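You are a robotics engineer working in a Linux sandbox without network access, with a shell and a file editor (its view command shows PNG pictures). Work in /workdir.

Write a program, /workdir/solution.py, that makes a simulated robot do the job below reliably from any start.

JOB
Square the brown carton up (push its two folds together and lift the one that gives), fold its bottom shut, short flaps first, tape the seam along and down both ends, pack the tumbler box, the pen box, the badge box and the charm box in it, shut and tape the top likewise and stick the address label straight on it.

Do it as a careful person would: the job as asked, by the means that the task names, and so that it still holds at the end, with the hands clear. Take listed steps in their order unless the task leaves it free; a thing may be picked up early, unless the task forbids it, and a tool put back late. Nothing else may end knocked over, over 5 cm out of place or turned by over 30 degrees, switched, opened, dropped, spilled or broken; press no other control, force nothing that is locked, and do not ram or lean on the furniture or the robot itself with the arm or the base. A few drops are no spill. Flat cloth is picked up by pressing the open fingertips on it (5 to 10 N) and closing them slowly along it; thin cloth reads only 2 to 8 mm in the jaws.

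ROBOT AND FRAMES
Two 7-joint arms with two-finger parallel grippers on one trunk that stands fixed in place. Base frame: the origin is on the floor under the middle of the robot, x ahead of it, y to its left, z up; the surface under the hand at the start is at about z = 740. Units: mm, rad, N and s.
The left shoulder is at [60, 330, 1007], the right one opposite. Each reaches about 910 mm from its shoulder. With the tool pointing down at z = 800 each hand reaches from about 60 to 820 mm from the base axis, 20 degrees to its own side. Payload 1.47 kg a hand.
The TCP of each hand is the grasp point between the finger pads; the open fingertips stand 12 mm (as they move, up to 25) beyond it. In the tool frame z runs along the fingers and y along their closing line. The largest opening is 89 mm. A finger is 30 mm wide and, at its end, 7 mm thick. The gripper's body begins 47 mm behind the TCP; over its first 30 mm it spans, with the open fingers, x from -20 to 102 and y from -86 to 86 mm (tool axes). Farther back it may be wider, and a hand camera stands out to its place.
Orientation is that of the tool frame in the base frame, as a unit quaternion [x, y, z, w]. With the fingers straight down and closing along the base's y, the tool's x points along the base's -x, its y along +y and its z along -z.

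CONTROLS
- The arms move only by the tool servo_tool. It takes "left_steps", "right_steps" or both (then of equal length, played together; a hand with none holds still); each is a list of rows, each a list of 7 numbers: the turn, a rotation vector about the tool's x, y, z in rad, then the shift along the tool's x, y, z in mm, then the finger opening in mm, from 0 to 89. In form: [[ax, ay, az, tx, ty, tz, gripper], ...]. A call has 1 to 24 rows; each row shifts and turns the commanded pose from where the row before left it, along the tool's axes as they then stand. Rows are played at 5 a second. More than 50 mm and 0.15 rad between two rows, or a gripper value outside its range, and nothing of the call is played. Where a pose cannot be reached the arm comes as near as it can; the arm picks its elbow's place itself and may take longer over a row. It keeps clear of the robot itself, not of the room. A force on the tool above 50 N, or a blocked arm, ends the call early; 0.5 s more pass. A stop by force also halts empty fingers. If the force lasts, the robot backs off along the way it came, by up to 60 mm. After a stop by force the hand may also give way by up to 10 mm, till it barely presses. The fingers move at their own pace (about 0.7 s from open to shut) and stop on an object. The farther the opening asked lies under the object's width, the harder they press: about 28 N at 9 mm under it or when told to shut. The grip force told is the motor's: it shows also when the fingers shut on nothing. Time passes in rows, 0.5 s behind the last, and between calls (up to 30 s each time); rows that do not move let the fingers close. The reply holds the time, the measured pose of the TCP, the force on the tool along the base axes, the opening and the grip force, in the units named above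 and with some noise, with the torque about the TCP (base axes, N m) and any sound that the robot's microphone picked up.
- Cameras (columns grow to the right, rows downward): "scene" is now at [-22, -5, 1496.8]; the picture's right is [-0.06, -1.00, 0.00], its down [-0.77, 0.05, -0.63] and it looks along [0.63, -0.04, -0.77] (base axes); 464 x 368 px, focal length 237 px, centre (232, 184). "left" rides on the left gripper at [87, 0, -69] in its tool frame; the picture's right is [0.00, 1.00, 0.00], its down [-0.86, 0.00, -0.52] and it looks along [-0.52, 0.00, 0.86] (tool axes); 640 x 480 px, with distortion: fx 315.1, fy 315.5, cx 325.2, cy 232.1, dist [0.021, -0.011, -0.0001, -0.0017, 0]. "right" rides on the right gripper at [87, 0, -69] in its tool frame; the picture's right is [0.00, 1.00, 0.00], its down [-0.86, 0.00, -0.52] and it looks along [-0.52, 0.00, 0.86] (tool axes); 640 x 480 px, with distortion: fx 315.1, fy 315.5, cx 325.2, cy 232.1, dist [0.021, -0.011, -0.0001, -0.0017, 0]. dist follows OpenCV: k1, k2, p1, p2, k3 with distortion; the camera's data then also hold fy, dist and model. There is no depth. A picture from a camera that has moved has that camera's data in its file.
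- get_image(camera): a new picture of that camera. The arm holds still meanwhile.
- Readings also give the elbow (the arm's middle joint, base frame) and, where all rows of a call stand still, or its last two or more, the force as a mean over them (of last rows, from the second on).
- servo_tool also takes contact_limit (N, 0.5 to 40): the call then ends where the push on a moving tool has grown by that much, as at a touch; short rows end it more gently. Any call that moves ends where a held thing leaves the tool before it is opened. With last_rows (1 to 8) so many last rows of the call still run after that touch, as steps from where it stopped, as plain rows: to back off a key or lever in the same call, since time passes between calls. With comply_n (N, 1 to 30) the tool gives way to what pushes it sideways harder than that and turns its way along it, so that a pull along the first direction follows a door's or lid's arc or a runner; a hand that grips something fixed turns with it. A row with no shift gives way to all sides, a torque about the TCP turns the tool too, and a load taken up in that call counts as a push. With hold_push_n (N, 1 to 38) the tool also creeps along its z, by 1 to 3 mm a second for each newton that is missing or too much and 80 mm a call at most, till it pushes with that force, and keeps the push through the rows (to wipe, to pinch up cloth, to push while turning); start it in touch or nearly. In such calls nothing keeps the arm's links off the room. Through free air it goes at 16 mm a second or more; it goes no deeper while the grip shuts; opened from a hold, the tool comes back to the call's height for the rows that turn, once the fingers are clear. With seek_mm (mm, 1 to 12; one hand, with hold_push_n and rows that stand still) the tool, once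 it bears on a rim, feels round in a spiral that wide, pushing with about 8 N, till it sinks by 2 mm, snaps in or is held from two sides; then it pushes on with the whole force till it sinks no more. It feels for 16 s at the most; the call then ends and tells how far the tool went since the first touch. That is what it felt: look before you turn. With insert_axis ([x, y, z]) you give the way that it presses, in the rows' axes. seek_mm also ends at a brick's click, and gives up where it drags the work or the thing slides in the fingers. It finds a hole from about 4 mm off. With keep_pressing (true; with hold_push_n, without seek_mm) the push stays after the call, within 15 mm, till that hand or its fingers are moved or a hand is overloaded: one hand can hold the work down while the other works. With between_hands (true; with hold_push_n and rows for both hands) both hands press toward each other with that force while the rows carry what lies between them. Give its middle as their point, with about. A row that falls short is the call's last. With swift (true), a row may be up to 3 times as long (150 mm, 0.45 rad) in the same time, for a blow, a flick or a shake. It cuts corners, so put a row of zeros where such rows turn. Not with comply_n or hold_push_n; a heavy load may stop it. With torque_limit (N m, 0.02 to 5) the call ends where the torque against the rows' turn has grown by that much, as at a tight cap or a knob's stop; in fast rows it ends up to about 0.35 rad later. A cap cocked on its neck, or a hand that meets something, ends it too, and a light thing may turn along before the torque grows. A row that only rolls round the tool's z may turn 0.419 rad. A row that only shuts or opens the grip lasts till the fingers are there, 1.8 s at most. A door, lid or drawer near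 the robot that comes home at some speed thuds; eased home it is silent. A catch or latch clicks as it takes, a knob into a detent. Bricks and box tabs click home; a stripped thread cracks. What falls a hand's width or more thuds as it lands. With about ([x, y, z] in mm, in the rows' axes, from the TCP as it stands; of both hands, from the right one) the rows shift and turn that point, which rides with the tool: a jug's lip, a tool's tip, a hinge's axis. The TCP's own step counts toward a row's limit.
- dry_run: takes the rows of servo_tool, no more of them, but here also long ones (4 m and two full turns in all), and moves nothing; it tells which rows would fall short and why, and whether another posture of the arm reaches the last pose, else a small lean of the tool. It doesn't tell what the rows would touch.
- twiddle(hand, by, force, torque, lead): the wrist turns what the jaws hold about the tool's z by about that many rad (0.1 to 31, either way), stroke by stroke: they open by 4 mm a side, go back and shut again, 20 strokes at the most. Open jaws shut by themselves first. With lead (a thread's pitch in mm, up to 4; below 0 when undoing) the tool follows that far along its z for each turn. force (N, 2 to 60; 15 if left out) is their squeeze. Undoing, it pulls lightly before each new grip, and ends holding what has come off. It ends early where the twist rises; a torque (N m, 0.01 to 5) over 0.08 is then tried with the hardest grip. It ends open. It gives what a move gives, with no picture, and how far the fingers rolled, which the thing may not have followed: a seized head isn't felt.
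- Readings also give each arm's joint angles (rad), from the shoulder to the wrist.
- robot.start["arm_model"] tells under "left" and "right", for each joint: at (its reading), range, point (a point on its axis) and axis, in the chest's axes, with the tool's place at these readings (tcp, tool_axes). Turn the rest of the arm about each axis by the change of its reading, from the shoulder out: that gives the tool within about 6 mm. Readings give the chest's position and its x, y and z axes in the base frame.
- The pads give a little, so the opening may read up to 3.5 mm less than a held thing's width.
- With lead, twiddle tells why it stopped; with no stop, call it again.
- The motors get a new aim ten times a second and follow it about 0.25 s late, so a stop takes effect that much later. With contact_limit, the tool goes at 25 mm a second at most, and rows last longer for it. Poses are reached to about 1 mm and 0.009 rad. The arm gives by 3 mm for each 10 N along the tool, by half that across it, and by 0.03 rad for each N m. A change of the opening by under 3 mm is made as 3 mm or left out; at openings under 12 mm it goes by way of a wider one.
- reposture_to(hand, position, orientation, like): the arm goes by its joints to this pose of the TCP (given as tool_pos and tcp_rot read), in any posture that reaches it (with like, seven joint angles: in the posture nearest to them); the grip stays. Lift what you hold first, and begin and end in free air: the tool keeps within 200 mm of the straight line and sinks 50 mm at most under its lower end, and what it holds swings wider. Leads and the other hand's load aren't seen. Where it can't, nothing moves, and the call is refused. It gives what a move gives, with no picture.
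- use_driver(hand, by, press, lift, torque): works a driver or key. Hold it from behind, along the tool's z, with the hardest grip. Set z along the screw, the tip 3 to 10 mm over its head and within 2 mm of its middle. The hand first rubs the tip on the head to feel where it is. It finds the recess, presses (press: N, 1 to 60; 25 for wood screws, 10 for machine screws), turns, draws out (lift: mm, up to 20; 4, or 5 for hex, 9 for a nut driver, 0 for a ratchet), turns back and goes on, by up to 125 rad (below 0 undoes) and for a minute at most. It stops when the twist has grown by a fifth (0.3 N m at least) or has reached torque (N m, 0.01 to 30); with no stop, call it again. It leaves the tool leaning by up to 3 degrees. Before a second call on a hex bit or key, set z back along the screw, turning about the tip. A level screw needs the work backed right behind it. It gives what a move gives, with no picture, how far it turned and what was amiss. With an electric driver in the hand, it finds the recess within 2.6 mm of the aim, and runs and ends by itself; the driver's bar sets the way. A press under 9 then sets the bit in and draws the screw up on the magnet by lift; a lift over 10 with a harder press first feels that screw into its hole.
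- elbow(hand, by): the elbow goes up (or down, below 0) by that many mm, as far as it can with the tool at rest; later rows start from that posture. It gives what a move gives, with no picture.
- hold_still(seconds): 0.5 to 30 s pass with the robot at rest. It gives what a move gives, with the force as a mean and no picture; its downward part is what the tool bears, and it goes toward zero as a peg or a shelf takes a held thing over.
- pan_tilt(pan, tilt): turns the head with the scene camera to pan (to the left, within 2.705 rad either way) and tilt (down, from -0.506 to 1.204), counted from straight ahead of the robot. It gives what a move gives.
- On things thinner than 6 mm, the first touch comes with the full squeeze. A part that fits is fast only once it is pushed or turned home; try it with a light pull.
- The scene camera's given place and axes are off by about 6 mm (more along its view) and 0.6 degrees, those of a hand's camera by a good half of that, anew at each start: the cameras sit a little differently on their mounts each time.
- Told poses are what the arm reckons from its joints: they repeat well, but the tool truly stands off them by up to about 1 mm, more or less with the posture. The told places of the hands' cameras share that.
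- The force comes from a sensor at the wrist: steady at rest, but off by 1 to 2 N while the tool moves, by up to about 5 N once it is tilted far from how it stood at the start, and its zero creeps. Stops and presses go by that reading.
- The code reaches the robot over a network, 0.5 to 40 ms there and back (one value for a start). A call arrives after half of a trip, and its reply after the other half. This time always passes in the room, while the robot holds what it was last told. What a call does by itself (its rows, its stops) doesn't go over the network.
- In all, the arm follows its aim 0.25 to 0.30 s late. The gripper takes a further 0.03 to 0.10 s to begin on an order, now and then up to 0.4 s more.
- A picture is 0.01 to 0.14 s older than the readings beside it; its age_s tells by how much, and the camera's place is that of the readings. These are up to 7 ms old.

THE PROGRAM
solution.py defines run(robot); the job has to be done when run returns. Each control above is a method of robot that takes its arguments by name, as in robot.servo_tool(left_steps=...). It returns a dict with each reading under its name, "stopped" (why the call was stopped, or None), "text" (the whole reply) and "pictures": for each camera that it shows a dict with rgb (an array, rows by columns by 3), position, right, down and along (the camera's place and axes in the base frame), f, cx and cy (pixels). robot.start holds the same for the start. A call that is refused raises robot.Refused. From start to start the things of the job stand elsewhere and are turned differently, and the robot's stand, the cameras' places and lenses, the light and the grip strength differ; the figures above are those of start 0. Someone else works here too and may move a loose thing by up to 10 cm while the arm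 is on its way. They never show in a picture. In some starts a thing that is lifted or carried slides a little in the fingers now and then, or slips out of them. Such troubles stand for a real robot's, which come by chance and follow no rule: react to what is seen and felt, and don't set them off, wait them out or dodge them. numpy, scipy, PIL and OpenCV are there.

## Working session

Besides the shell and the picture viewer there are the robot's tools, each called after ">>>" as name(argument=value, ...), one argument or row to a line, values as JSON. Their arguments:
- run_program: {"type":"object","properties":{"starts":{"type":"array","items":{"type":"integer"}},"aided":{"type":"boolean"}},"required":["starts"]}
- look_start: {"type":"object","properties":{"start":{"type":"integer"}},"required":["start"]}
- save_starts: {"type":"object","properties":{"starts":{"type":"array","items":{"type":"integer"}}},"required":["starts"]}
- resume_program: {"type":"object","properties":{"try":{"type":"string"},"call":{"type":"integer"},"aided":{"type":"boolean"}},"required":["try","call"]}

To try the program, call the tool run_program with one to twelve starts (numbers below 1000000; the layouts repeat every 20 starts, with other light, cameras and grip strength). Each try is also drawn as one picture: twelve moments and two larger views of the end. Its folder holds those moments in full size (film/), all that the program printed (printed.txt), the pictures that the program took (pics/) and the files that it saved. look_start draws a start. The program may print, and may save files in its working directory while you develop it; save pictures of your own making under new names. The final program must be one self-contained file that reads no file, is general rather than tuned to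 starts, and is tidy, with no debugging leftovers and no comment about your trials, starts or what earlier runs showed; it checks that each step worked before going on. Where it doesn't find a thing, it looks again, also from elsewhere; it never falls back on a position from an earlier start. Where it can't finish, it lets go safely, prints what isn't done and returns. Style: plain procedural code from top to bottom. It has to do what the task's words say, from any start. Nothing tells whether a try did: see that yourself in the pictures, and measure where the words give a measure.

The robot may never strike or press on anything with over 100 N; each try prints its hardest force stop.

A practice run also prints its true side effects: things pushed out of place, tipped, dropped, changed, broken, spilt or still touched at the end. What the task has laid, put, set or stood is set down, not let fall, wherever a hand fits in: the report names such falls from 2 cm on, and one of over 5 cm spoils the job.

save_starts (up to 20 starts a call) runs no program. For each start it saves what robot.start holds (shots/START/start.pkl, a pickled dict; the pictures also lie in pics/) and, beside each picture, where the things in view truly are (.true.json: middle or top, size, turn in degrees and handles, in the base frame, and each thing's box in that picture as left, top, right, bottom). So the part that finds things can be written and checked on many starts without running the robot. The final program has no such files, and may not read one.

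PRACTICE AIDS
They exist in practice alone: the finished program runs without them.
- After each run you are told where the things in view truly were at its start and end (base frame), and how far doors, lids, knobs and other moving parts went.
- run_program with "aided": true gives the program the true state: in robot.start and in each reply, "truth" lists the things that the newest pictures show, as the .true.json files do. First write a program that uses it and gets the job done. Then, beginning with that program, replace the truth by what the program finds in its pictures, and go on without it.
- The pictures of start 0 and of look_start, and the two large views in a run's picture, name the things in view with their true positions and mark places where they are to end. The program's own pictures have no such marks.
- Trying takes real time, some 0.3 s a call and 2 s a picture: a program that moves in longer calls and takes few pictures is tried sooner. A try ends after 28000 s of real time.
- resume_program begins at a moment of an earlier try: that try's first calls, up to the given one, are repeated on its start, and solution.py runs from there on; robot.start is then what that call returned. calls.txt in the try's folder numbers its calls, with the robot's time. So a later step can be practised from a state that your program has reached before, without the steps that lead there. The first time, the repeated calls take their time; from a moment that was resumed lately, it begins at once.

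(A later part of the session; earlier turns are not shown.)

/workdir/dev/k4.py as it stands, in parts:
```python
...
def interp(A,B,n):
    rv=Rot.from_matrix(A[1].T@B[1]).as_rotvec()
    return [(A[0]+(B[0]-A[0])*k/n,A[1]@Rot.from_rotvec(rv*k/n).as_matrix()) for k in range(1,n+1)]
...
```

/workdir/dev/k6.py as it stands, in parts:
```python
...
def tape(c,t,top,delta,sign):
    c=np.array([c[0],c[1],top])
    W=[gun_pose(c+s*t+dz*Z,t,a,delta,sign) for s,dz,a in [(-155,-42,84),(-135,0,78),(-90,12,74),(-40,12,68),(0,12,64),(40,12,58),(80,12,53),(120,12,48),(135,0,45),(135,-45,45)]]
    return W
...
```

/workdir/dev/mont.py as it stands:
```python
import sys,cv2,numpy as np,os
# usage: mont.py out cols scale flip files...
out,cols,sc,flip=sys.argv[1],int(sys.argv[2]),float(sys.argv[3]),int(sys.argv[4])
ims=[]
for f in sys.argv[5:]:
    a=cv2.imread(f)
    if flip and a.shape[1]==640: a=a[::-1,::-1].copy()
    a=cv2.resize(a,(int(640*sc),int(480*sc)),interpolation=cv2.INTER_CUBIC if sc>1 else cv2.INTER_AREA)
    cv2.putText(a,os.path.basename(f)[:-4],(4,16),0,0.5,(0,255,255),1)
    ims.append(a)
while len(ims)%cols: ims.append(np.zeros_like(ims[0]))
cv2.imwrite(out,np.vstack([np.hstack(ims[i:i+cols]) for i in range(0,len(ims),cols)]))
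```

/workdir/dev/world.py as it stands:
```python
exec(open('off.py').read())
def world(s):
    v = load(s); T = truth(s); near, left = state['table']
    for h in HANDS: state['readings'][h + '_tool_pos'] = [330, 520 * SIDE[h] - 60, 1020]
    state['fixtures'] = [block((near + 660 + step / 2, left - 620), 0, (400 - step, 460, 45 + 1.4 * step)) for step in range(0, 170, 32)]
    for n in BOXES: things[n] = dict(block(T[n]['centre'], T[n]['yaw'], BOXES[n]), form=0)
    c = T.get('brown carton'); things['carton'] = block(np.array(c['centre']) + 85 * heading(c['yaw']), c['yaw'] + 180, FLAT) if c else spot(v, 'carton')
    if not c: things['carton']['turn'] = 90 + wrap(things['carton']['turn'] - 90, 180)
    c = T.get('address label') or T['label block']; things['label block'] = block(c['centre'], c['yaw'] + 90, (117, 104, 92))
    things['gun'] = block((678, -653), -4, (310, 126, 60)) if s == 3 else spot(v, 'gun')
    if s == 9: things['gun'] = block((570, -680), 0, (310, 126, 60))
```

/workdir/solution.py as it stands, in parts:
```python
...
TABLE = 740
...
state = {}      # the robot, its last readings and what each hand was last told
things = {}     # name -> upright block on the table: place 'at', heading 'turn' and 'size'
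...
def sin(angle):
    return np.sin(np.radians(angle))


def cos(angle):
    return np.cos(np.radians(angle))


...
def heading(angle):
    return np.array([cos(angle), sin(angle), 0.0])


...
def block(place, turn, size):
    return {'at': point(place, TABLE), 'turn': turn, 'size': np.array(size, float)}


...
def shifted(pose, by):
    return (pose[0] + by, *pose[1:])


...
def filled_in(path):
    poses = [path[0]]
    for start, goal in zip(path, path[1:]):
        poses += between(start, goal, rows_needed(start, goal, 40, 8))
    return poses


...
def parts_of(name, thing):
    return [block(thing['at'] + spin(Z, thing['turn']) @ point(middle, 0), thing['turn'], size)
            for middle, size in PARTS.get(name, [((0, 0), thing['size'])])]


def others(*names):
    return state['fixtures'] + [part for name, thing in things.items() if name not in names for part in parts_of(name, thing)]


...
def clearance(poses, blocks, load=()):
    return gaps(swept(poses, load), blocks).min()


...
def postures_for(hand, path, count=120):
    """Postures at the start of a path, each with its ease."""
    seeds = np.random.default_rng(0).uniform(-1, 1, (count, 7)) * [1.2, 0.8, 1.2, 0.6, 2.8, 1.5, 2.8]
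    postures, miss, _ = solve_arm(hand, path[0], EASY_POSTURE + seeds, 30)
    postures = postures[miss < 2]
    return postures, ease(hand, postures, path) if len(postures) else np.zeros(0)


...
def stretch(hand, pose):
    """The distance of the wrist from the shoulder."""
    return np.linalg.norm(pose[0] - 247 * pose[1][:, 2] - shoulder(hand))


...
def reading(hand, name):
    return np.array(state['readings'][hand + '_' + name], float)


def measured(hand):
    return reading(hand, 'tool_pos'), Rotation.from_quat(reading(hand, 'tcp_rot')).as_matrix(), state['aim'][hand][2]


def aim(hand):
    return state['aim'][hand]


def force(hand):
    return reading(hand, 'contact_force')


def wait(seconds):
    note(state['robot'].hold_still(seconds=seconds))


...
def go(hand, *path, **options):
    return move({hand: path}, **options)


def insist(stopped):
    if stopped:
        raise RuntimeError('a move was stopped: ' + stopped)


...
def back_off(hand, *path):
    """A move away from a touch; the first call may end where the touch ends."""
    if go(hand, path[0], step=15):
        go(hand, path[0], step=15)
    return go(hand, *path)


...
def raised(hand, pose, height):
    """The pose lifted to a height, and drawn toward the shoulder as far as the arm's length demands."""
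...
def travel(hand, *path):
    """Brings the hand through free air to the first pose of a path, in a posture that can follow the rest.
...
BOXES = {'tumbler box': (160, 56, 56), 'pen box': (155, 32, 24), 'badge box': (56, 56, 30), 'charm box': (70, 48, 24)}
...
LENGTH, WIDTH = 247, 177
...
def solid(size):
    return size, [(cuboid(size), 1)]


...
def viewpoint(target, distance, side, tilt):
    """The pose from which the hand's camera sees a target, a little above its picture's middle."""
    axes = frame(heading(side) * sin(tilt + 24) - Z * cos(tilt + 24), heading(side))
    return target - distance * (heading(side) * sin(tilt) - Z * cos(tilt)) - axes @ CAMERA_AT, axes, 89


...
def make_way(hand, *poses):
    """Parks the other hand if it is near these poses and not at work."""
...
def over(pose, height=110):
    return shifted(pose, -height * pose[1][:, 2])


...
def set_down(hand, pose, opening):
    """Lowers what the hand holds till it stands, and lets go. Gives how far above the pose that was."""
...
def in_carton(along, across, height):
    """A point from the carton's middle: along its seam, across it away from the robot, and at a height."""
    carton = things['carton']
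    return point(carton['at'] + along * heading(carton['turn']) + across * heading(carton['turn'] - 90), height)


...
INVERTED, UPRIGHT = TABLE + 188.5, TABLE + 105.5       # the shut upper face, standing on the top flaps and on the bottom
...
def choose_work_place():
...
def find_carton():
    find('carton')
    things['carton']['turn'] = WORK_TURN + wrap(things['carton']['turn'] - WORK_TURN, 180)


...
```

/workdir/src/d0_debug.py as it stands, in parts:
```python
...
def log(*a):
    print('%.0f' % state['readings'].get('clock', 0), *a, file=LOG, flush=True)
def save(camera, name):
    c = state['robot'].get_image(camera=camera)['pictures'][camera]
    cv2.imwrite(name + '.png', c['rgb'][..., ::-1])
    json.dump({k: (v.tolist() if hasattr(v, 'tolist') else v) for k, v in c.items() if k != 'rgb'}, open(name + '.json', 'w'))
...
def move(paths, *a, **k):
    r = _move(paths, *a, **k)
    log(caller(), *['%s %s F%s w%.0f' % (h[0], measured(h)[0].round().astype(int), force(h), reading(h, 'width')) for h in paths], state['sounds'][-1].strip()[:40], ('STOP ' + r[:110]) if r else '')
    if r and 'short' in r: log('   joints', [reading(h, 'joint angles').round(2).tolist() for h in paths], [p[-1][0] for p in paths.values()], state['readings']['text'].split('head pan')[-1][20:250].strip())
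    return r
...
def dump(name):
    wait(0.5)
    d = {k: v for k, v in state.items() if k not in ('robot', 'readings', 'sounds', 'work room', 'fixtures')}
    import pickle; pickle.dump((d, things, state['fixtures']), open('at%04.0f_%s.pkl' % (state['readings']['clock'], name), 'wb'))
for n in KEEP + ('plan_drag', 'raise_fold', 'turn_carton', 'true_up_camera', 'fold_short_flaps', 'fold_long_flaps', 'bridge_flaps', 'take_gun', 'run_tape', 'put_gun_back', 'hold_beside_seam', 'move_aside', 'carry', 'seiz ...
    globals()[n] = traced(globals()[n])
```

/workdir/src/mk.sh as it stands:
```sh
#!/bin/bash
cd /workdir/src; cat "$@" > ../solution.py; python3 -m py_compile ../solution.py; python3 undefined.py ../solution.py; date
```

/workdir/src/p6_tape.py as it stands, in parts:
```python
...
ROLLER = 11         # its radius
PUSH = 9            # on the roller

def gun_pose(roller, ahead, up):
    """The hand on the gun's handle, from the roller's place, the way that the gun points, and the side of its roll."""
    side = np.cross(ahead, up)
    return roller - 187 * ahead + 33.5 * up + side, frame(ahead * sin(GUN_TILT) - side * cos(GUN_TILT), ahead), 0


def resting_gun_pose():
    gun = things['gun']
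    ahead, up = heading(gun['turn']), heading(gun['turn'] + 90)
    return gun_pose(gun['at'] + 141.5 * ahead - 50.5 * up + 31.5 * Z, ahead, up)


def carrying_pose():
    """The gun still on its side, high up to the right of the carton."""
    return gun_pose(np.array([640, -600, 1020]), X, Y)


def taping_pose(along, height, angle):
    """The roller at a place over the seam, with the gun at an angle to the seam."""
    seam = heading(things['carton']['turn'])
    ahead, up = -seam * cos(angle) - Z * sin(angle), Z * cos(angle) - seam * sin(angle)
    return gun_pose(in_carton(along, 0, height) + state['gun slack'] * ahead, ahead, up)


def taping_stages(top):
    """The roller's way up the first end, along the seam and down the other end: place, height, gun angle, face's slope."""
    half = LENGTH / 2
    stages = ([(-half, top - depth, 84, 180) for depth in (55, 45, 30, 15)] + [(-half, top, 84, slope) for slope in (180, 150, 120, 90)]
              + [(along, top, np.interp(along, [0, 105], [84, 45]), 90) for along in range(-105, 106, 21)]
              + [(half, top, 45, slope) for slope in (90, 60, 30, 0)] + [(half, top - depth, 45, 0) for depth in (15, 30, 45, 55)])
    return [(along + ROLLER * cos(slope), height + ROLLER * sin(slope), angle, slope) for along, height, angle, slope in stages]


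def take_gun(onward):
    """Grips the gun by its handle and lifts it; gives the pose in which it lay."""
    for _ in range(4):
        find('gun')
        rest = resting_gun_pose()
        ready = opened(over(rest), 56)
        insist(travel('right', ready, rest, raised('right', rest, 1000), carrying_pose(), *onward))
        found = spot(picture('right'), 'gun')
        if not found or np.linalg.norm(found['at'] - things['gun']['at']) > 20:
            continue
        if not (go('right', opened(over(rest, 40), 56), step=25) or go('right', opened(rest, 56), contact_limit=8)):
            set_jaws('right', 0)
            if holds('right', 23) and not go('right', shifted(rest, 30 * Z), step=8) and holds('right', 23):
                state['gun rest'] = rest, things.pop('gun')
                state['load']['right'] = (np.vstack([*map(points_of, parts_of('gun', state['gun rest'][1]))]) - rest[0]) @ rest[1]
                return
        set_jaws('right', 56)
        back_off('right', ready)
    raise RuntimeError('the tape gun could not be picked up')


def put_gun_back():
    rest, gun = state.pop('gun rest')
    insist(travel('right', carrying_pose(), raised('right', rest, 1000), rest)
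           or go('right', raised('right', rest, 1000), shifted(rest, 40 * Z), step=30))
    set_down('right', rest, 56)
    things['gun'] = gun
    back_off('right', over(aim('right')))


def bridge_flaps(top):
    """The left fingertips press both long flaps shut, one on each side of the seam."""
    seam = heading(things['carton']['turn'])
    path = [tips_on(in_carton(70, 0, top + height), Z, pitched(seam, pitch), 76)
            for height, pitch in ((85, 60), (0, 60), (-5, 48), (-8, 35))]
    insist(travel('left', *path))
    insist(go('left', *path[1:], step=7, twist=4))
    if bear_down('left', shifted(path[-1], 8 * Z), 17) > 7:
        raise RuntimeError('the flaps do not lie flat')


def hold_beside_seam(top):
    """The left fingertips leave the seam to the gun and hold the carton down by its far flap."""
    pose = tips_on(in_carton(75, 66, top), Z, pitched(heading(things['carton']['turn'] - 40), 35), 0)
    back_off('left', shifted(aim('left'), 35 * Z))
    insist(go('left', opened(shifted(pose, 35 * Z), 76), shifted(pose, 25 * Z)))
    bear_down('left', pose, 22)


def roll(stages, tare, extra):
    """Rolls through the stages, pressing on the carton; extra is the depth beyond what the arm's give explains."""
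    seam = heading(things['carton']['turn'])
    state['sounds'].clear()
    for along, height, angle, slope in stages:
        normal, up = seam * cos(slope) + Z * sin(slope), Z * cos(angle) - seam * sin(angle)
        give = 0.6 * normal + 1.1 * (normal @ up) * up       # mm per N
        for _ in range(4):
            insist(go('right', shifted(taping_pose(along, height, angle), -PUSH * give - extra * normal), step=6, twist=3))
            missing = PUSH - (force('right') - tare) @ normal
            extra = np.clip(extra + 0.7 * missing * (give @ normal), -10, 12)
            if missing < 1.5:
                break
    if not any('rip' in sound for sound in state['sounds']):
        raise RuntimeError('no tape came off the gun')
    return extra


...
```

View /workdir/tmp/m.png

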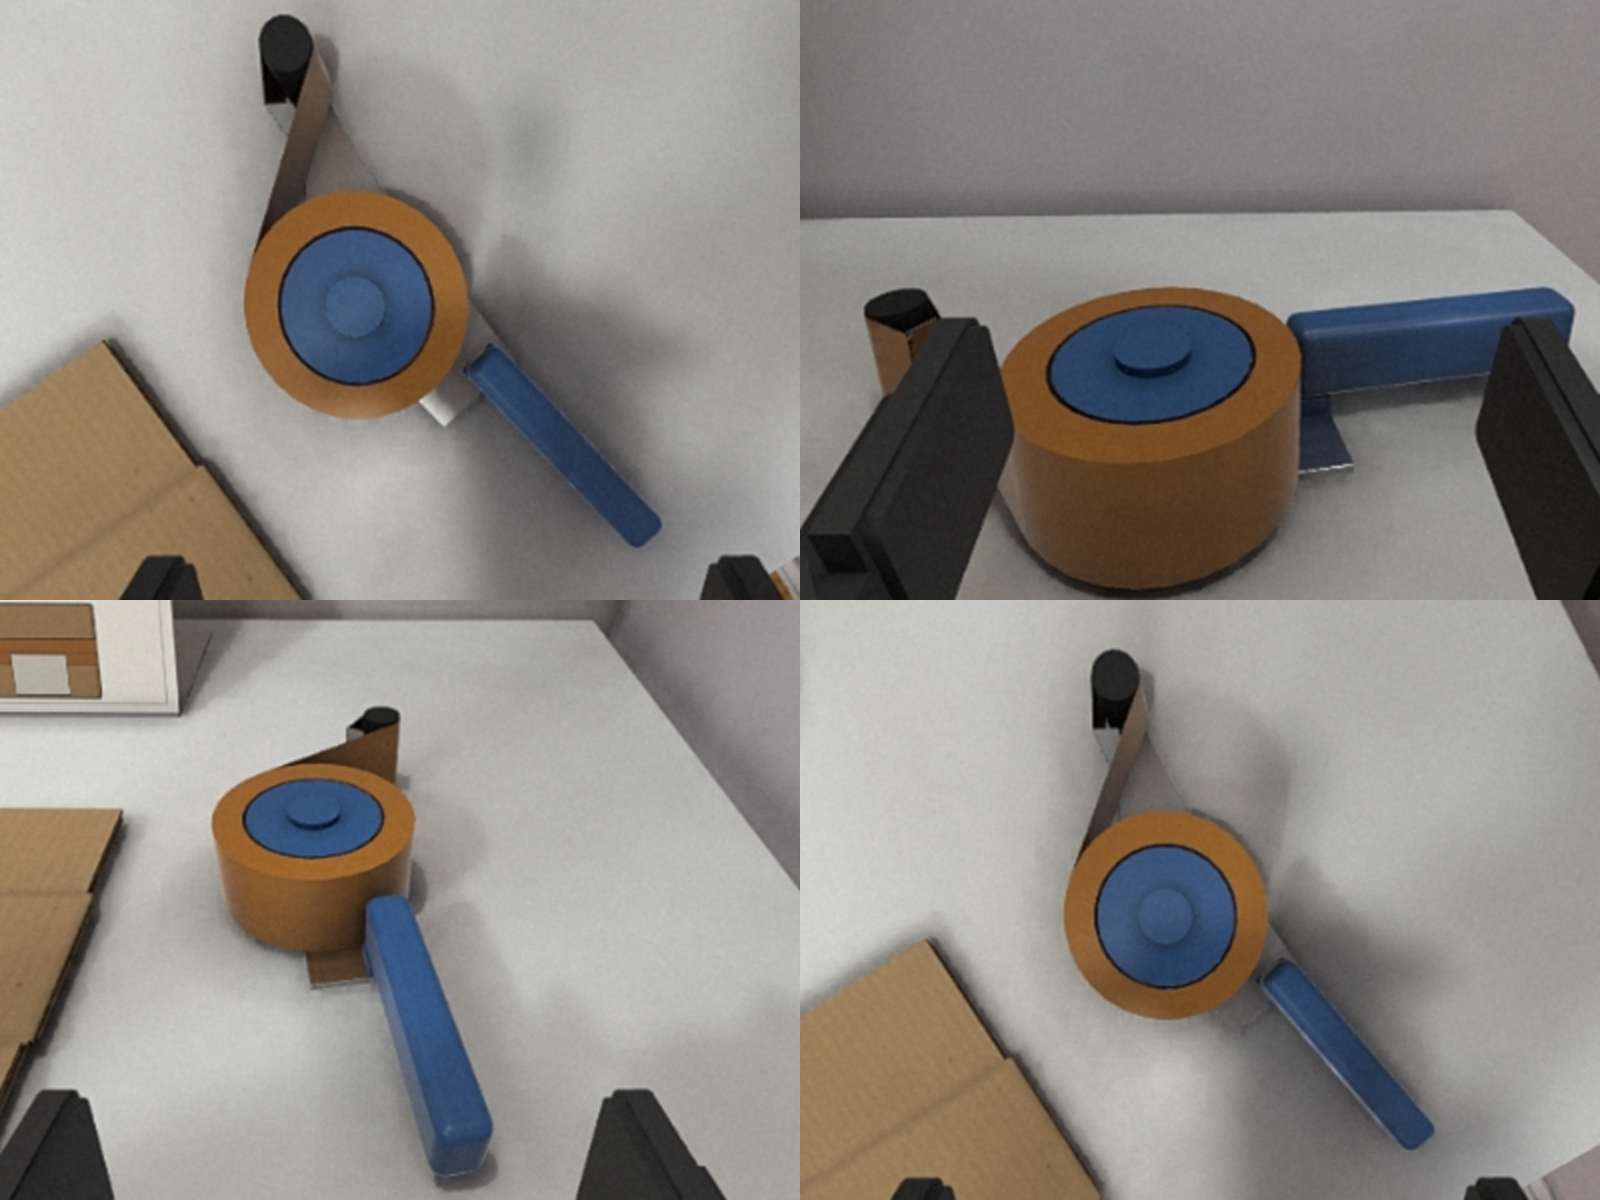

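```bash
cd /workdir/src; cp p6_tape.py ../tmp/p6_old.py; python3 - <<'E'
s=open('p6_tape.py').read()
a=s.index('def taping_pose'); b=s.index('def take_gun')
s=s[:a]+'''def taping_pose(along, height, angle):
    """The roller at a place over the seam, with the gun at an angle to the seam."""
    seam = heading(things['carton']['turn'])
    return gun_pose(in_carton(along, 0, height), -seam * cos(angle) - Z * sin(angle), Z * cos(angle) - seam * sin(angle))


def hovering_pose(top, angle):
    """The gun well above the right end of the carton, turned about the grip."""
    return taping_pose(-170 - 190 * cos(angle + 10), top + 260 - 190 * sin(angle + 10), angle)


def taping_stages(top):
    """The roller's way up the right end, along the seam and down the left end: place, height, gun angle, face's slope.

    The gun points into each face, since a push across it would pry the jaws open.
    """
    end, depths = LENGTH / 2 + ROLLER, (58, 43, 28, 14)
    return ([(-end, top - depth, 135, 180) for depth in depths]
            + [(along, top + ROLLER, np.interp(along, [-115, 0, 115], [112, 88, 42]), 90) for along in range(-115, 116, 23)]
            + [(end, top - depth, 20, 0) for depth in depths[::-1]])


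def taping_path(top):
    stages = taping_stages(top)
    return ([hovering_pose(top, angle) for angle in TARE_ANGLES] + [taping_pose(-165, top + 30, 135), taping_pose(-165, stages[0][1], 135)]
            + [taping_pose(*stage[:3]) for stage in stages])


'''+s[b:]
s=s.replace("PUSH = 9            # on the roller","PUSH = 10           # on the roller\nTARE_ANGLES = (20, 60, 100, 135)")
a=s.index('def put_gun_back'); b=s.index('def bridge_flaps')
s=s[:a]+'''def put_gun_back():
    rest, gun = state['gun rest']
    above = raised('right', rest, 1000)
    if go('right', carrying_pose(), above, shifted(rest, 40 * Z), step=30):
        insist(travel('right', above, rest) or go('right', shifted(rest, 40 * Z), step=30))
    set_down('right', rest, 56)
    things['gun'] = state.pop('gun rest')[1]
    back_off('right', over(aim('right')))


'''+s[b:]
a=s.index('def roll(')
s=s[:a]+'''def roll(stages, tares, extra):
    """Rolls along one face with an even push. Gives the depth, beyond the arm's give, that this took."""
    seam = heading(things['carton']['turn'])
    for along, height, angle, slope in stages:
        normal = seam * cos(slope) + Z * sin(slope)
        give = 0.6 + 1.1 * sin(angle + 10 - slope) ** 2       # mm per N
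        state['roller at'] = along, height, angle
        for _ in range(5):
            insist(go('right', shifted(taping_pose(along, height, angle), -(PUSH * give + extra) * normal), step=6, twist=3))
            missing = PUSH - force('right') @ normal + np.interp(angle, TARE_ANGLES, tares @ normal)
            if reading('right', 'width') > 24:
                missing = min(missing, 0)
            extra = np.clip(extra + 0.7 * missing * give, -10, 12)
            if missing < 1.5:
                break
    return extra


def round_corner(along, height, angle):
    """Carries the last push on past the edge, so that the roller goes over it by itself."""
    pressed = aim('right')[0] - taping_pose(*state['roller at'])[0]
    insist(go('right', shifted(taping_pose(along, height, angle), pressed), step=4, twist=3))


def run_tape(top):
    stages, path, tares = taping_stages(top), taping_path(top), []
    insist(go('right', raised('right', aim('right'), 1000), carrying_pose(), step=30) or travel('right', *path))
    for angle in TARE_ANGLES:       # the force's zero changes with the hand's tilt
        insist(go('right', hovering_pose(top, angle)))
        wait(0.5)
        tares.append(force('right'))
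    tares = np.array(tares)
    insist(go('right', *path[len(TARE_ANGLES):len(TARE_ANGLES) + 2], step=25))
    roll(stages[:4], tares, -7)
    round_corner(stages[0][0], top + 3, 124)
    extra = roll(stages[4:10], tares, 1)
    hold_beside_seam(top)
    roll(stages[10:-4], tares, extra)
    round_corner(LENGTH / 2 + 6, top + ROLLER, 30)
    roll(stages[-4:], tares, 0)


def lift_gun(top):
    """Draws the gun off the carton, which cuts the tape."""
    along, height, angle = state.pop('roller at')
    away = np.sign(along) * (height < top)
    back_off('right', taping_pose(along + 15 * away, height + 15 * (not away), angle), taping_pose(along + 70 * away, height + 15, angle),
             taping_pose(along + 70 * away, top + 70, angle), taping_pose(along / 3, top + 80, (angle + 60) / 2), hovering_pose(top, 60))


def tape_seam(top):
    make_way('left', (in_carton(0, 0, top),))
    bridge_flaps(top)
    things['carton']['size'][2] = top - TABLE
    take_gun(taping_path(top))
    run_tape(top)
    lift_gun(top)
    put_gun_back()
    back_off('left', shifted(aim('left'), 100 * Z))
    state['carton forms'] = [solid((LENGTH, WIDTH, top - TABLE))]
    find_carton()
'''
open('p6_tape.py','w').write(s)
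d=open('d0_debug.py').read()
d=d.replace("'%s %s F%s w%.0f' % (h[0], measured(h)[0].round().astype(int), force(h), reading(h, 'width'))","'%s %s F%s w%.1f' % (h[0], measured(h)[0].round().astype(int), force(h), reading(h, 'width'))")
d=d.replace("state['sounds'][-1].strip()[:40]","state['sounds'][-1].strip().split('\\n')[0][:40]")
d=d.replace("'hold_beside_seam', ","'hold_beside_seam', 'roll', 'lift_gun', ")
d+='''
def restore(robot, data):
    import pickle, base64
    d, t, f = pickle.loads(base64.b64decode(data))
    state.update(d); state.update(robot=robot, readings=dict(robot.start), sounds=[], fixtures=f); things.update(t)
    state['work room'] = np.zeros((1, 3))
'''
open('d0_debug.py','w').write(d)
E
cat > rs.sh <<'E'
#!/bin/bash
# usage: rs.sh try pklprefix body.py   -> builds a solution.py that goes on from that dump; prints the call number
cd /workdir/src; pk=$(ls ../runs/$1/at$2_*.pkl | head -1)
echo "DUMP = '$(base64 -w0 $pk)'" > ../tmp/dump.py
./mk.sh p[1-8]_*.py d0_debug.py ../tmp/dump.py $3
t=$((10#$2)); grep hold_still ../runs/$1/calls.txt | awk -v t=$t '($2-t)^2<0.6'
E
chmod +x rs.sh
cat > ../dev/r1.py <<'E'
def run(robot):
    restore(robot, DUMP)
    top = INVERTED if things['carton']['size'][2] > 200 else UPRIGHT
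    try:
        tape_seam(top)
    except RuntimeError as e: print(e)
    log('grip')
    for a, n in ((-1, 'endR'), (1, 'endL')):
        hand = 'right' if a < 0 else 'left'
        pose = viewpoint(in_carton(123 * a, 0, top - 30), 260, things['carton']['turn'] + 90 + 90 * a - 25 * a * -1, 55)
        make_way(hand, pose); travel(hand, pose); save(hand, n)
E
sed -i "s/force(h), reading(h, 'width')) for h in paths\]/force(h), reading(h, 'width')) + (' g%.0f' % reading(h, 'finger_force') if 'gun rest' in state and h == 'right' else '') for h in paths]/" d0_debug.py
./rs.sh 032_start3 0338 ../dev/r1.py
cd ../dev; cat > g2.py <<'E'
exec(open('world.py').read())
for s in (0,3,7,13):
    world(s); choose_work_place(); rest=resting_gun_pose(); g=things.pop('gun')
    load=(np.vstack([*map(points_of, parts_of('gun', g))]) - rest[0]) @ rest[1]
    for top in (INVERTED,UPRIGHT):
        things['carton']=block(state['work place'],120,(247,177,top-740))
        p=[over(rest),rest,raised('right',rest,1000),carrying_pose()]+taping_path(top)
        q,sc=postures_for('right',p,120); i=np.argmax(sc)
        print(s,state['table'],state['work place'],'%.2f'%sc[i],q[i],'stretch %.0f'%max(stretch('right',x) for x in p),'room %.0f'%clearance(filled_in(p[2:]),others('carton',*BOXES),load))
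E
python3 g2.py
```

```text
undefined Spy line 1552
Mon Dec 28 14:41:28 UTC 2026
136 338.0 s hold_still
0 (np.float64(244.0), np.float64(372.0)) [ 500. -230.  740.] 0.21 [-0.5 -0.1 -0.4  2.6  0.8  0.6 -1.8] stretch 602 room 59
0 (np.float64(244.0), np.float64(372.0)) [ 500. -230.  740.] 0.35 [ 0.5 -0.7 -1.5  2.6 -0.5  0.5 -0.8] stretch 587 room 22Traceback (most recent call last):
  File "/workdir/dev/g2.py", line 3, in <module>
    world(s); choose_work_place(); rest=resting_gun_pose(); g=things.pop('gun')
    ~~~~~^^^
  File "<string>", line 3, in world
TypeError: 'numpy.ndarray' object is not callable
```

```bash
cd /workdir/dev; sed -i 's/    load=/    ld=/; s/,load))/,ld))/; s/for s in (0,3,7,13)/for s in range(20)/' g2.py; python3 g2.py
```

```text
0 (np.float64(244.0), np.float64(372.0)) [ 500. -230.  740.] 0.21 [-0.5 -0.1 -0.4  2.6  0.8  0.6 -1.8] stretch 602 room 59
0 (np.float64(244.0), np.float64(372.0)) [ 500. -230.  740.] 0.35 [ 0.5 -0.7 -1.5  2.6 -0.5  0.5 -0.8] stretch 587 room 22
1 (np.float64(344.0), np.float64(380.0)) [ 500. -200.  740.] 0.20 [ 1.3 -0.6 -1.9  2.3 -0.3  0.4 -0.7] stretch 584 room 136
1 (np.float64(344.0), np.float64(380.0)) [ 500. -200.  740.] 0.41 [ 1.2 -0.7 -1.8  2.3 -0.6  0.4 -0.5] stretch 569 room 108
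2 (np.float64(200.0), np.float64(424.0)) [ 480. -230.  740.] 0.21 [-0.4 -0.2 -0.   2.7  1.   0.2 -1.3] stretch 586 room 55
2 (np.float64(200.0), np.float64(424.0)) [ 480. -230.  740.] 0.26 [ 0.8 -0.8 -1.5  2.6 -1.3  0.5  0.4] stretch 571 room 27
3 (np.float64(352.0), np.float64(328.0)) [ 500. -230.  740.] 0.28 [-0.7  0.4  0.1  2.   0.6  0.4 -1.1] stretch 601 room 149
3 (np.float64(352.0), np.float64(328.0)) [ 500. -230.  740.] 0.49 [-1.   0.4  0.4  2.   0.4  0.3 -0.9] stretch 593 room 113
4 (np.float64(336.0), np.float64(316.0)) [ 500. -230.  740.] 0.25 [-0.7  0.2 -0.1  2.2  0.8  0.7 -1.7] stretch 601 room 135
4 (np.float64(336.0), np.float64(316.0)) [ 500. -230.  740.] 0.48 [-1.2  0.2  0.4  2.2  0.7  0.6 -1.6] stretch 587 room 98
5 (np.float64(200.0), np.float64(460.0)) [ 480. -180.  740.] 0.32 [ 0.6 -0.6 -1.4  2.6 -0.1  0.5 -1.3] stretch 557 room 47
5 (np.float64(200.0), np.float64(460.0)) [ 480. -180.  740.] 0.41 [ 0.7 -0.8 -1.5  2.6 -0.5  0.6 -1. ] stretch 541 room 20
6 (np.float64(392.0), np.float64(472.0)) [ 520. -230.  740.] 0.21 [ 0.2 -0.  -0.5  2.6  0.6  0.  -0.7] stretch 617 room 188
6 (np.float64(392.0), np.float64(472.0)) [ 520. -230.  740.] 0.44 [ 1.2  1.2 -1.7  2.5  1.7  1.1 -1.2] stretch 603 room 182
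7 (np.float64(364.0), np.float64(372.0)) [ 500. -230.  740.] 0.23 [-0.6  0.2 -0.1  2.3  0.9  0.5 -1.6] stretch 601 room 160
7 (np.float64(364.0), np.float64(372.0)) [ 500. -230.  740.] 0.35 [ 1.1 -0.6 -1.8  2.3 -0.5  0.4 -0.6] stretch 587 room 132
8 (np.float64(292.0), np.float64(484.0)) [ 510. -210.  740.] 0.20 [ 0.7 -0.5 -1.4  2.7 -0.3  0.3 -0.7] stretch 598 room 111
8 (np.float64(292.0), np.float64(484.0)) [ 510. -210.  740.] 0.42 [ 0.7 -0.7 -1.5  2.6 -0.7  0.3 -0.4] stretch 583 room 100
9 (np.float64(244.0), np.float64(312.0)) [ 500. -240.  740.] 0.24 [-0.7  0.2 -0.1  2.2  0.9  0.5 -1.5] stretch 607 room 59
9 (np.float64(244.0), np.float64(312.0)) [ 500. -240.  740.] 0.45 [-1.3  0.3  0.5  2.2  0.6  0.4 -1.4] stretch 593 room 16
10 (np.float64(288.0), np.float64(440.0)) [ 500. -230.  740.] 0.26 [-0.5  0.  -0.   2.4  0.9  0.6 -1.7] stretch 602 room 105
10 (np.float64(288.0), np.float64(440.0)) [ 500. -230.  740.] 0.34 [ 1.  -0.6 -1.7  2.4 -0.4  0.4 -0.7] stretch 587 room 93
11 (np.float64(200.0), np.float64(384.0)) [ 470. -230.  740.] 0.20 [ 0.3 -0.7 -1.4  2.6 -0.4  0.5 -0.9] stretch 579 room 49
11 (np.float64(200.0), np.float64(384.0)) [ 470. -230.  740.] 0.25 [ 0.4 -1.2 -1.5  2.6 -1.1  0.8 -0.5] stretch 564 room 15
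12 (np.float64(256.0), np.float64(332.0)) [ 500. -230.  740.] 0.27 [-0.8  0.2  0.   2.2  0.8  0.5 -1.5] stretch 601 room 67
12 (np.float64(256.0), np.float64(332.0)) [ 500. -230.  740.] 0.47 [-1.2  0.3  0.5  2.2  0.6  0.5 -1.4] stretch 587 room 27
13 (np.float64(240.0), np.float64(320.0)) [ 500. -230.  740.] 0.27 [-0.8  0.2 -0.   2.2  0.9  0.5 -1.5] stretch 602 room 57
13 (np.float64(240.0), np.float64(320.0)) [ 500. -230.  740.] 0.48 [-1.1  0.2  0.3  2.2  0.7  0.5 -1.5] stretch 587 room 12
14 (np.float64(404.0), np.float64(388.0)) [ 530. -190.  740.] 0.28 [-1.   0.3  0.4  2.2  0.7  0.4 -1.4] stretch 602 room 169
14 (np.float64(404.0), np.float64(388.0)) [ 530. -190.  740.] 0.50 [ 1.3 -0.9 -1.8  2.1 -0.9  0.5 -0.2] stretch 588 room 136
15 (np.float64(232.0), np.float64(440.0)) [ 500. -230.  740.] 0.20 [-0.4 -0.3 -0.4  2.8  0.7  0.5 -1.6] stretch 601 room 65
15 (np.float64(232.0), np.float64(440.0)) [ 500. -230.  740.] 0.35 [ 0.3 -0.7 -1.3  2.8 -0.5  0.4 -0.7] stretch 587 room 45
16 (np.float64(344.0), np.float64(328.0)) [ 500. -230.  740.] 0.26 [-0.7  0.3 -0.1  2.   0.8  0.7 -1.7] stretch 601 room 142
16 (np.float64(344.0), np.float64(328.0)) [ 500. -230.  740.] 0.47 [-1.2  0.3  0.5  2.1  0.6  0.6 -1.6] stretch 587 room 106
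17 (np.float64(276.0), np.float64(328.0)) [ 500. -230.  740.] 0.20 [ 0.7 -0.4 -1.6  2.6 -0.2  0.2 -0.6] stretch 602 room 82
17 (np.float64(276.0), np.float64(328.0)) [ 500. -230.  740.] 0.30 [ 0.7 -0.5 -1.6  2.5 -0.5  0.2 -0.3] stretch 587 room 44
18 (np.float64(400.0), np.float64(448.0)) [ 520. -230.  740.] 0.30 [-0.7  0.4  0.1  1.9  0.7  0.7 -1.6] stretch 617 room 137
18 (np.float64(400.0), np.float64(448.0)) [ 520. -230.  740.] 0.49 [-1.   0.5  0.6  1.9  0.4  0.6 -1.4] stretch 603 room 137
19 (np.float64(388.0), np.float64(376.0)) [ 520. -220.  740.] 0.30 [-0.7  0.8  0.1  1.3  0.6  1.  -1.6] stretch 666 room 138
19 (np.float64(388.0), np.float64(376.0)) [ 520. -220.  740.] 0.50 [-1.1  0.8  0.5  1.3  0.2  0.9 -1.4] stretch 666 room 134
```

>>> resume_program(
  try="032_start3",
  call=136,
  aided=true,
)

```text
start 3: the program ran to its end; ended at 500 s after 96 calls; force stops 1, the hardest at 50 N; side effects: none; picture: runs/033_start3/film.png
truly, at the start (base frame, mm): brown carton middle [521.0, -339.0, 742.0], turned -9.0 degrees; tumbler box middle [607.0, 193.0, 768.0], turned 175.0 degrees; brown carton inside top [514.0, -383.0, 828.0], turned -9.0 degrees; pen box middle [525.0, -36.0, 752.0], turned -20.0 degrees; badge box middle [538.0, 88.0, 755.0], turned 104.0 degrees; charm box middle [678.0, -153.0, 752.0], turned -145.0 degrees; address label middle [705.0, 17.0, 830.0], turned -108.0 degrees; brown carton left bottom flap middle [472.0, -423.0, 749.0], turned to 0.0 degrees (shut 90.0, open 0.0); brown carton left wall middle [486.0, -334.0, 749.0], turned to 2.0 degrees (shut 90.0, open 0.0); brown carton front bottom flap middle [506.0, -432.0, 742.0], turned to 0.0 degrees (shut 90.0, open 0.0); brown carton left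 top flap middle [500.0, -245.0, 749.0], turned to 0.0 degrees (shut 90.0, open 0.0); label block middle [705.0, 17.0, 785.0], turned -108.0 degrees; brown carton front top flap middle [536.0, -247.0, 742.0], turned to 0.0 degrees (shut 90.0, open 0.0); brown carton back bottom flap middle [674.0, -459.0, 752.0], turned to 0.0 degrees (shut 90.0, open 0.0); brown carton back wall middle [689.0, -366.0, 752.0], turned to 178.0 degrees (shut 90.0, open 0.0); brown carton back top flap middle [703.0, -273.0, 752.0], turned to 0.0 degrees (shut 90.0, open 0.0)
truly, at the end (base frame, mm): brown carton middle [418.0, -279.0, 876.0], turned -57.0 degrees; tumbler box middle [607.0, 193.0, 768.0], turned 175.0 degrees; brown carton inside top [491.0, -231.0, 921.0], turned -57.0 degrees; pen box middle [513.0, 1.0, 752.0], turned 180.0 degrees; badge box middle [538.0, 88.0, 755.0], turned 104.0 degrees; charm box middle [678.0, -153.0, 752.0], turned -145.0 degrees; address label middle [705.0, 17.0, 830.0], turned -108.0 degrees; brown carton right wall middle [557.0, -333.0, 876.0], turned to 90.1 degrees (shut 90.0, open 0.0); brown carton left wall middle [424.0, -129.0, 876.0], turned to 90.1 degrees (shut 90.0, open 0.0); brown carton right bottom flap middle [533.0, -297.0, 923.0], turned to 90.0 degrees (shut 90.0, open 0.0); brown carton left bottom flap middle [448.0, -165.0, 923.0], turned to 90.0 degrees (shut 90.0, open 0.0); brown carton right top flap middle [557.0, -333.0, 787.0], turned to 0.0 degrees (shut 90.0, open 0.0); brown carton left top flap middle [424.0, -129.0, 787.0], turned to 0.3 degrees (shut 90.0, open 0.0); brown carton front bottom flap middle [454.0, -255.0, 927.0], turned to 90.2 degrees (shut 90.0, open 0.0); blue tape gun middle [683.0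, -657.0, 769.0], turned -5.0 degrees; brown carton back bottom flap middle [527.0, -207.0, 927.0], turned to 90.2 degrees (shut 90.0, open 0.0)
truly, parts that move: brown carton left bottom flap turns from 90 (shut) to 0 (open) degrees: 0 at the start, 0 to 103.1 on the way, 90 at the end; brown carton left wall turns from 90 (shut) to 0 (open) degrees: 2 at the start, 2 to 131.2 on the way, 90.1 at the end; brown carton front bottom flap turns from 90 (shut) to 0 (open) degrees: 0 at the start, 0 to 90.3 on the way, 90.2 at the end; brown carton left top flap turns from 90 (shut) to 0 (open) degrees: 0 at the start, 0 to 0.4 on the way, 0.3 at the end; brown carton front top flap turns from 90 (shut) to 0 (open) degrees: 0 at the start, -0.6 to 1.7 on the way, 1.2 at the end; brown carton back bottom flap turns from 90 (shut) to 0 (open) degrees: 0 at the start, 0 to 90.3 on the way, 90.2 at the end; brown carton back wall turns from 90 (shut) to 0 (open) degrees: 178 at the start, 48.8 to 178 on the way, 89.9 at the end; brown carton back top flap turns from 90 (shut) to 0 (open) degrees: 0 at the start, -0.1 to 2.3 on the way, 0.4 at the end
```

```bash
cd /workdir/runs/033_start3; cat printed.txt; cut -c1-170 log.txt; python3 ../../dev/mont.py /workdir/tmp/m.png 2 1 0 endR.png endL.png $(ls v*.png | tail -1)
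```

```text
338 == tape_seam 928.5
341 travel<park r [ 335 -578 1013] F[0.  0.1 0.6] w88.8  
341 == bridge_flaps 928.5
345 travel<bridge_flaps l [ 443 -162 1033] F[-0.5  1.3 -0.5] w76.1  
350 bridge_flaps<tape_seam l [ 437 -157  949] F[-2.9  4.8 11.5] w78.7  
350 == bear_down left 17
351 bear_down<bridge_flaps l [ 437 -156  952] F[-3.   4.5  6.2] w77.5  
351 bear_down<bridge_flaps l [ 437 -156  950] F[-3.1  3.9 10.1] w78.0  
352 bear_down<bridge_flaps l [ 437 -157  949] F[-3.3  5.1 13.4] w79.2  
353 bear_down<bridge_flaps l [ 438 -157  948] F[-3.4  5.2 14.7] w79.2  
354 bear_down<bridge_flaps l [ 438 -157  948] F[-3.2  5.5 15.9] w79.7  
354    -> bear_down -2.9
354 == take_gun
357 travel<look r [ 640 -622 1020] F[-0.2  0.1  0.4] w88.8  STOP the right arm fell short
357    joints [[0.39, 0.55, -1.11, 1.61, 0.68, 0.94, -0.4]] [array([ 633.2, -630.1, 1031.6])] 3]
stops so far: 1, the hardest at 50 N
359 change_posture<change_posture r [ 634 -630 1031] F[-0.3 -0.1  0.3] w88.8  
359 POSTURE right [ 0.4  0.5 -1.1  1.6  0.7  0.9 -0.4] [ 0.4  0.5 -1.1  1.6  0.6  0.9 -0.4] 
359 SPOT v01 gun [ 681.  -652.3] -4.6 form 0 clear 
364 change_posture<change_posture r [ 580 -661  868] F[-0.1 -0.4  0.3] w55.9  
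364 POSTURE right [ 0.4  0.5 -1.1  1.6  0.6  0.9 -0.4] [ 0.1  0.5 -0.7  1.9  1.1  0.6 -1.4] 
364 SPOT v02 gun [ 679.3 -652.3] -4.6 form 0 clear true [679.0, -649.0, 769.0] -5.0
366 take_gun<tape_seam r [ 615 -664  807] F[-0.1  0.   0.3] w55.9  
369 take_gun<tape_seam r [ 635 -665  772] F[ 0.  -0.3  0.2] w55.9  
371 set_jaws<take_gun r [ 634 -666  772] F[0.1 0.6 0.5] w22.1  
372 take_gun<tape_seam r [ 633 -666  802] F[ 0.   0.  -4.2] w22.1  
372 == run_tape 928.5
376 run_tape<tape_seam r [ 453 -566 1020] F[ 0.  0. -4.] w22.1 g20  
376 change_posture<change_posture r [ 453 -566 1052] F[-0.1 -0.4 -3.7] w22.1 g20  
381 change_posture<change_posture r [ 576 -371 1188] F[-0.2 -0.4 -4.2] w22.1 g20  
381 POSTURE right [ 0.2 -0.5 -0.8  2.4 -0.1  0.7 -0.5] [-0.3 -0.4  0.2  2.3  2.2  0.2 -0.3] 
382 run_tape<tape_seam r [ 576 -371 1188] F[-0.3 -0.3 -4.2] w22.1 g20  
385 run_tape<tape_seam r [ 576 -372 1189] F[-0.1 -0.3 -4. ] w22.1 g20  
388 run_tape<tape_seam r [ 576 -372 1189] F[ 0.  -0.4 -4.1] w22.1 g20  
391 run_tape<tape_seam r [ 576 -371 1188] F[ 0.1 -0.9 -4.1] w22.1 g20  
395 run_tape<tape_seam r [ 659 -497  980] F[-0.1 -1.  -3.5] w22.1 g20  
395 == roll -7
397 roll<run_tape r [ 641 -473  980] F[ 3.  -5.3 -3.3] w22.1 g20  
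398 roll<run_tape r [ 640 -472  980] F[ 3.8 -7.1 -3.2] w22.1 g19  
398 roll<run_tape r [ 639 -472  981] F[ 4.2 -7.4 -3.1] w22.3 g20  
399 roll<run_tape r [ 638 -471  981] F[ 5.  -8.1 -3. ] w22.3 g20  
400 roll<run_tape r [ 638 -469  995] F[ 3.3 -6.4 -4.7] w23.3 g21  
401 roll<run_tape r [ 636 -468  996] F[ 4.9 -8.2 -3.1] w23.5 g20  
402 roll<run_tape r [ 636 -466 1010] F[ 3.9 -6.4 -4.5] w24.5 g20  
403 roll<run_tape r [ 636 -466 1024] F[ 3.5 -6.4 -4.2] w24.5 g20  
403    -> roll 3.0
407 round_corner<run_tape r [ 622 -444 1069] F[ 1.8 -4.4 -4.1] w24.7 g20  
407 == roll 1
409 roll<run_tape r [ 602 -414 1091] F[ 2.9 -5.8 -3.5] w24.7 g20  
411 roll<run_tape r [ 582 -384 1100] F[ 4.2 -6.7 -3.7] w29.5 g20  
413 roll<run_tape r [ 562 -352 1108] F[ 4.5 -7.  -3.8] w34.8 g20 : rip 
415 roll<run_tape r [ 542 -320 1113] F[ 5.7 -8.1 -4.2] w40.1 g20  
417 roll<run_tape r [ 521 -287 1123] F[ 4.5 -7.3  1.2] w43.7 g19 : rip 
419 roll<run_tape r [ 499 -250 1127] F[ 0.6 -1.5  6.9] w22.1 g20 : rip 
419    -> roll 0.6
419 == hold_beside_seam 928.5
421 back_off<hold_beside_seam l [ 438 -156  968] F[-1.4  2.6 -1.4] w76.1  STOP stopped in row 3 (left hand): the held thing left the tool; the commanded pose is now the m
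422 back_off<hold_beside_seam l [ 440 -156  972] F[-1.4  2.7 -1.6] w76.1  
423 back_off<hold_beside_seam l [ 440 -156  972] F[-1.4  2.8 -1.6] w76.1  
425 hold_beside_seam<run_tape l [ 503 -108  981] F[-1.   1.5  0.6] w0.0  
425 == bear_down left 22
427 bear_down<hold_beside_seam l [ 503 -108  956] F[-1.   1.7  0.7] w0.0  
427 bear_down<hold_beside_seam l [ 503 -108  955] F[-2.3  3.7  8.8] w0.0  
428 bear_down<hold_beside_seam l [ 503 -108  954] F[-4.   5.9 18.6] w0.0  
429 bear_down<hold_beside_seam l [ 503 -108  954] F[-4.2  6.1 20.3] w0.0  
429    -> bear_down -0.9
429 == roll 0.62162460505454
431 roll<run_tape r [ 470 -206 1130] F[ 0.6 -1.5  5.8] w22.1 g19 : rip 
434 roll<run_tape r [ 441 -160 1125] F[ 0.5 -1.   7. ] w22.1 g20 : rip 
436 roll<run_tape r [ 412 -116 1115] F[ 0.7 -1.2  6.2] w22.3 g20 : rip 
438 roll<run_tape r [ 385  -74 1099] F[ 0.1 -1.4  4.8] w22.3 g20 : rip 
441 roll<run_tape r [ 360  -33 1079] F[ 0.  -1.2  4.2] w23.3 g20 : rip 
442 roll<run_tape r [ 359  -32 1078] F[ 0.3 -1.   5. ] w23.3 g20  
442    -> roll 3.0
445 round_corner<run_tape r [ 334    6 1048] F[-3.1  3.5  2.9] w22.1 g20  
445 == roll 0
447 roll<run_tape r [ 326   19 1006] F[-2.6  4.1 -3.9] w22.3 g20 : rip, rip 
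448 roll<run_tape r [ 327   17 1006] F[-3.2  4.2 -3.9] w22.3 g20  
448 roll<run_tape r [ 328   16 1006] F[-4.8  5.8 -3.6] w22.3 g20  
449 roll<run_tape r [ 328   16 1006] F[-5.2  6.1 -3.5] w22.3 g20  
450 roll<run_tape r [ 329   14 1006] F[-4.9  6.5 -3.3] w22.8 g20  
451 roll<run_tape r [330  12 993] F[-4.2  6.2 -3.4] w23.5 g20 : rip 
452 roll<run_tape r [330  12 992] F[-4.8  6.3 -3.2] w23.5 g20  
453 roll<run_tape r [331  11 992] F[-4.8  6.5 -3.4] w24.0 g20  
453 roll<run_tape r [331  11 992] F[-4.8  6.5 -3.4] w24.0 g20  
454 roll<run_tape r [331  11 992] F[-4.8  6.4 -3.5] w24.0 g20  
455 roll<run_tape r [331  10 977] F[-4.7  6.3 -3.2] w24.0 g19  
456 roll<run_tape r [331  11 977] F[-4.7  6.3 -3.2] w24.5 g20  
457 roll<run_tape r [332  11 961] F[-4.6  6.5 -3.5] w24.5 g20  
457    -> roll 12.0
457 == lift_gun 928.5
458 back_off<lift_gun r [316  35 962] F[-0.3 -0.3 -4.5] w22.1 g20  
464 back_off<lift_gun r [ 578 -370 1190] F[-0.2 -0.5 -4.2] w22.1 g20 : snap 
464 == put_gun_back
471 put_gun_back<tape_seam r [ 638 -668  818] F[ 0.3 -0.1 -3.8] w22.1 g20  
471 == set_down right 56
473 set_down<put_gun_back r [ 638 -670  791] F[ 0.  -0.3 -2.2] w22.1 g20  
476 set_down<put_gun_back r [ 638 -670  775] F[-0.2 -0.4 -0.6] w22.1 g19  STOP stopped in row 13 (right hand): the force on the tool changed by as much as was asked; the 
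478 set_jaws<set_down r [ 638 -669  775] F[ 0.  -0.3  0.2] w55.9 g0  
478    -> set_down 2.6
480 back_off<put_gun_back r [ 582 -664  870] F[-0.1 -0.5  0.2] w55.9  
480 back_off<put_gun_back r [ 582 -664  870] F[ 0.  -0.3  0.3] w55.9  
482 back_off<tape_seam l [ 504 -111 1053] F[-0.7  1.5  1. ] w0.0  
483 back_off<tape_seam l [ 504 -111 1053] F[-0.6  1.7  0.9] w0.0  
487 change_posture<change_posture l [ 331  460 1021] F[-0.2  1.  -1.3] w0.0  
487 POSTURE left [ 0.3  0.8  0.2  0.9 -2.3 -1.2  1.6] [-1.2 -0.4  0.3  2.3 -2.7 -1.   1. ] 
491 travel<look r [ 441 -238 1142] F[-0.1 -0.4  0.2] w88.8  
491 SPOT v03 carton [ 487.8 -229.9] 123.9 form 0 clear true [ 490.5 -231.   876. ] 123.0 kbf=90 kw=90 fbf=90 ftf=1 lbf=90 ltf=0 lw=90 rbf=90 rw=90
492 grip
496 travel<run r [ 585 -491  948] F[ 0.1 -0.4  0.5] w88.8  
500 change_posture<change_posture l [281 -44 948] F[-2.8  4.  -3.6] w88.8  
500 POSTURE left [-1.2 -0.4  0.3  2.3 -2.7 -1.   1. ] [ 1.  -0.3  0.4  2.8 -2.1  0.9  2.7] 
```

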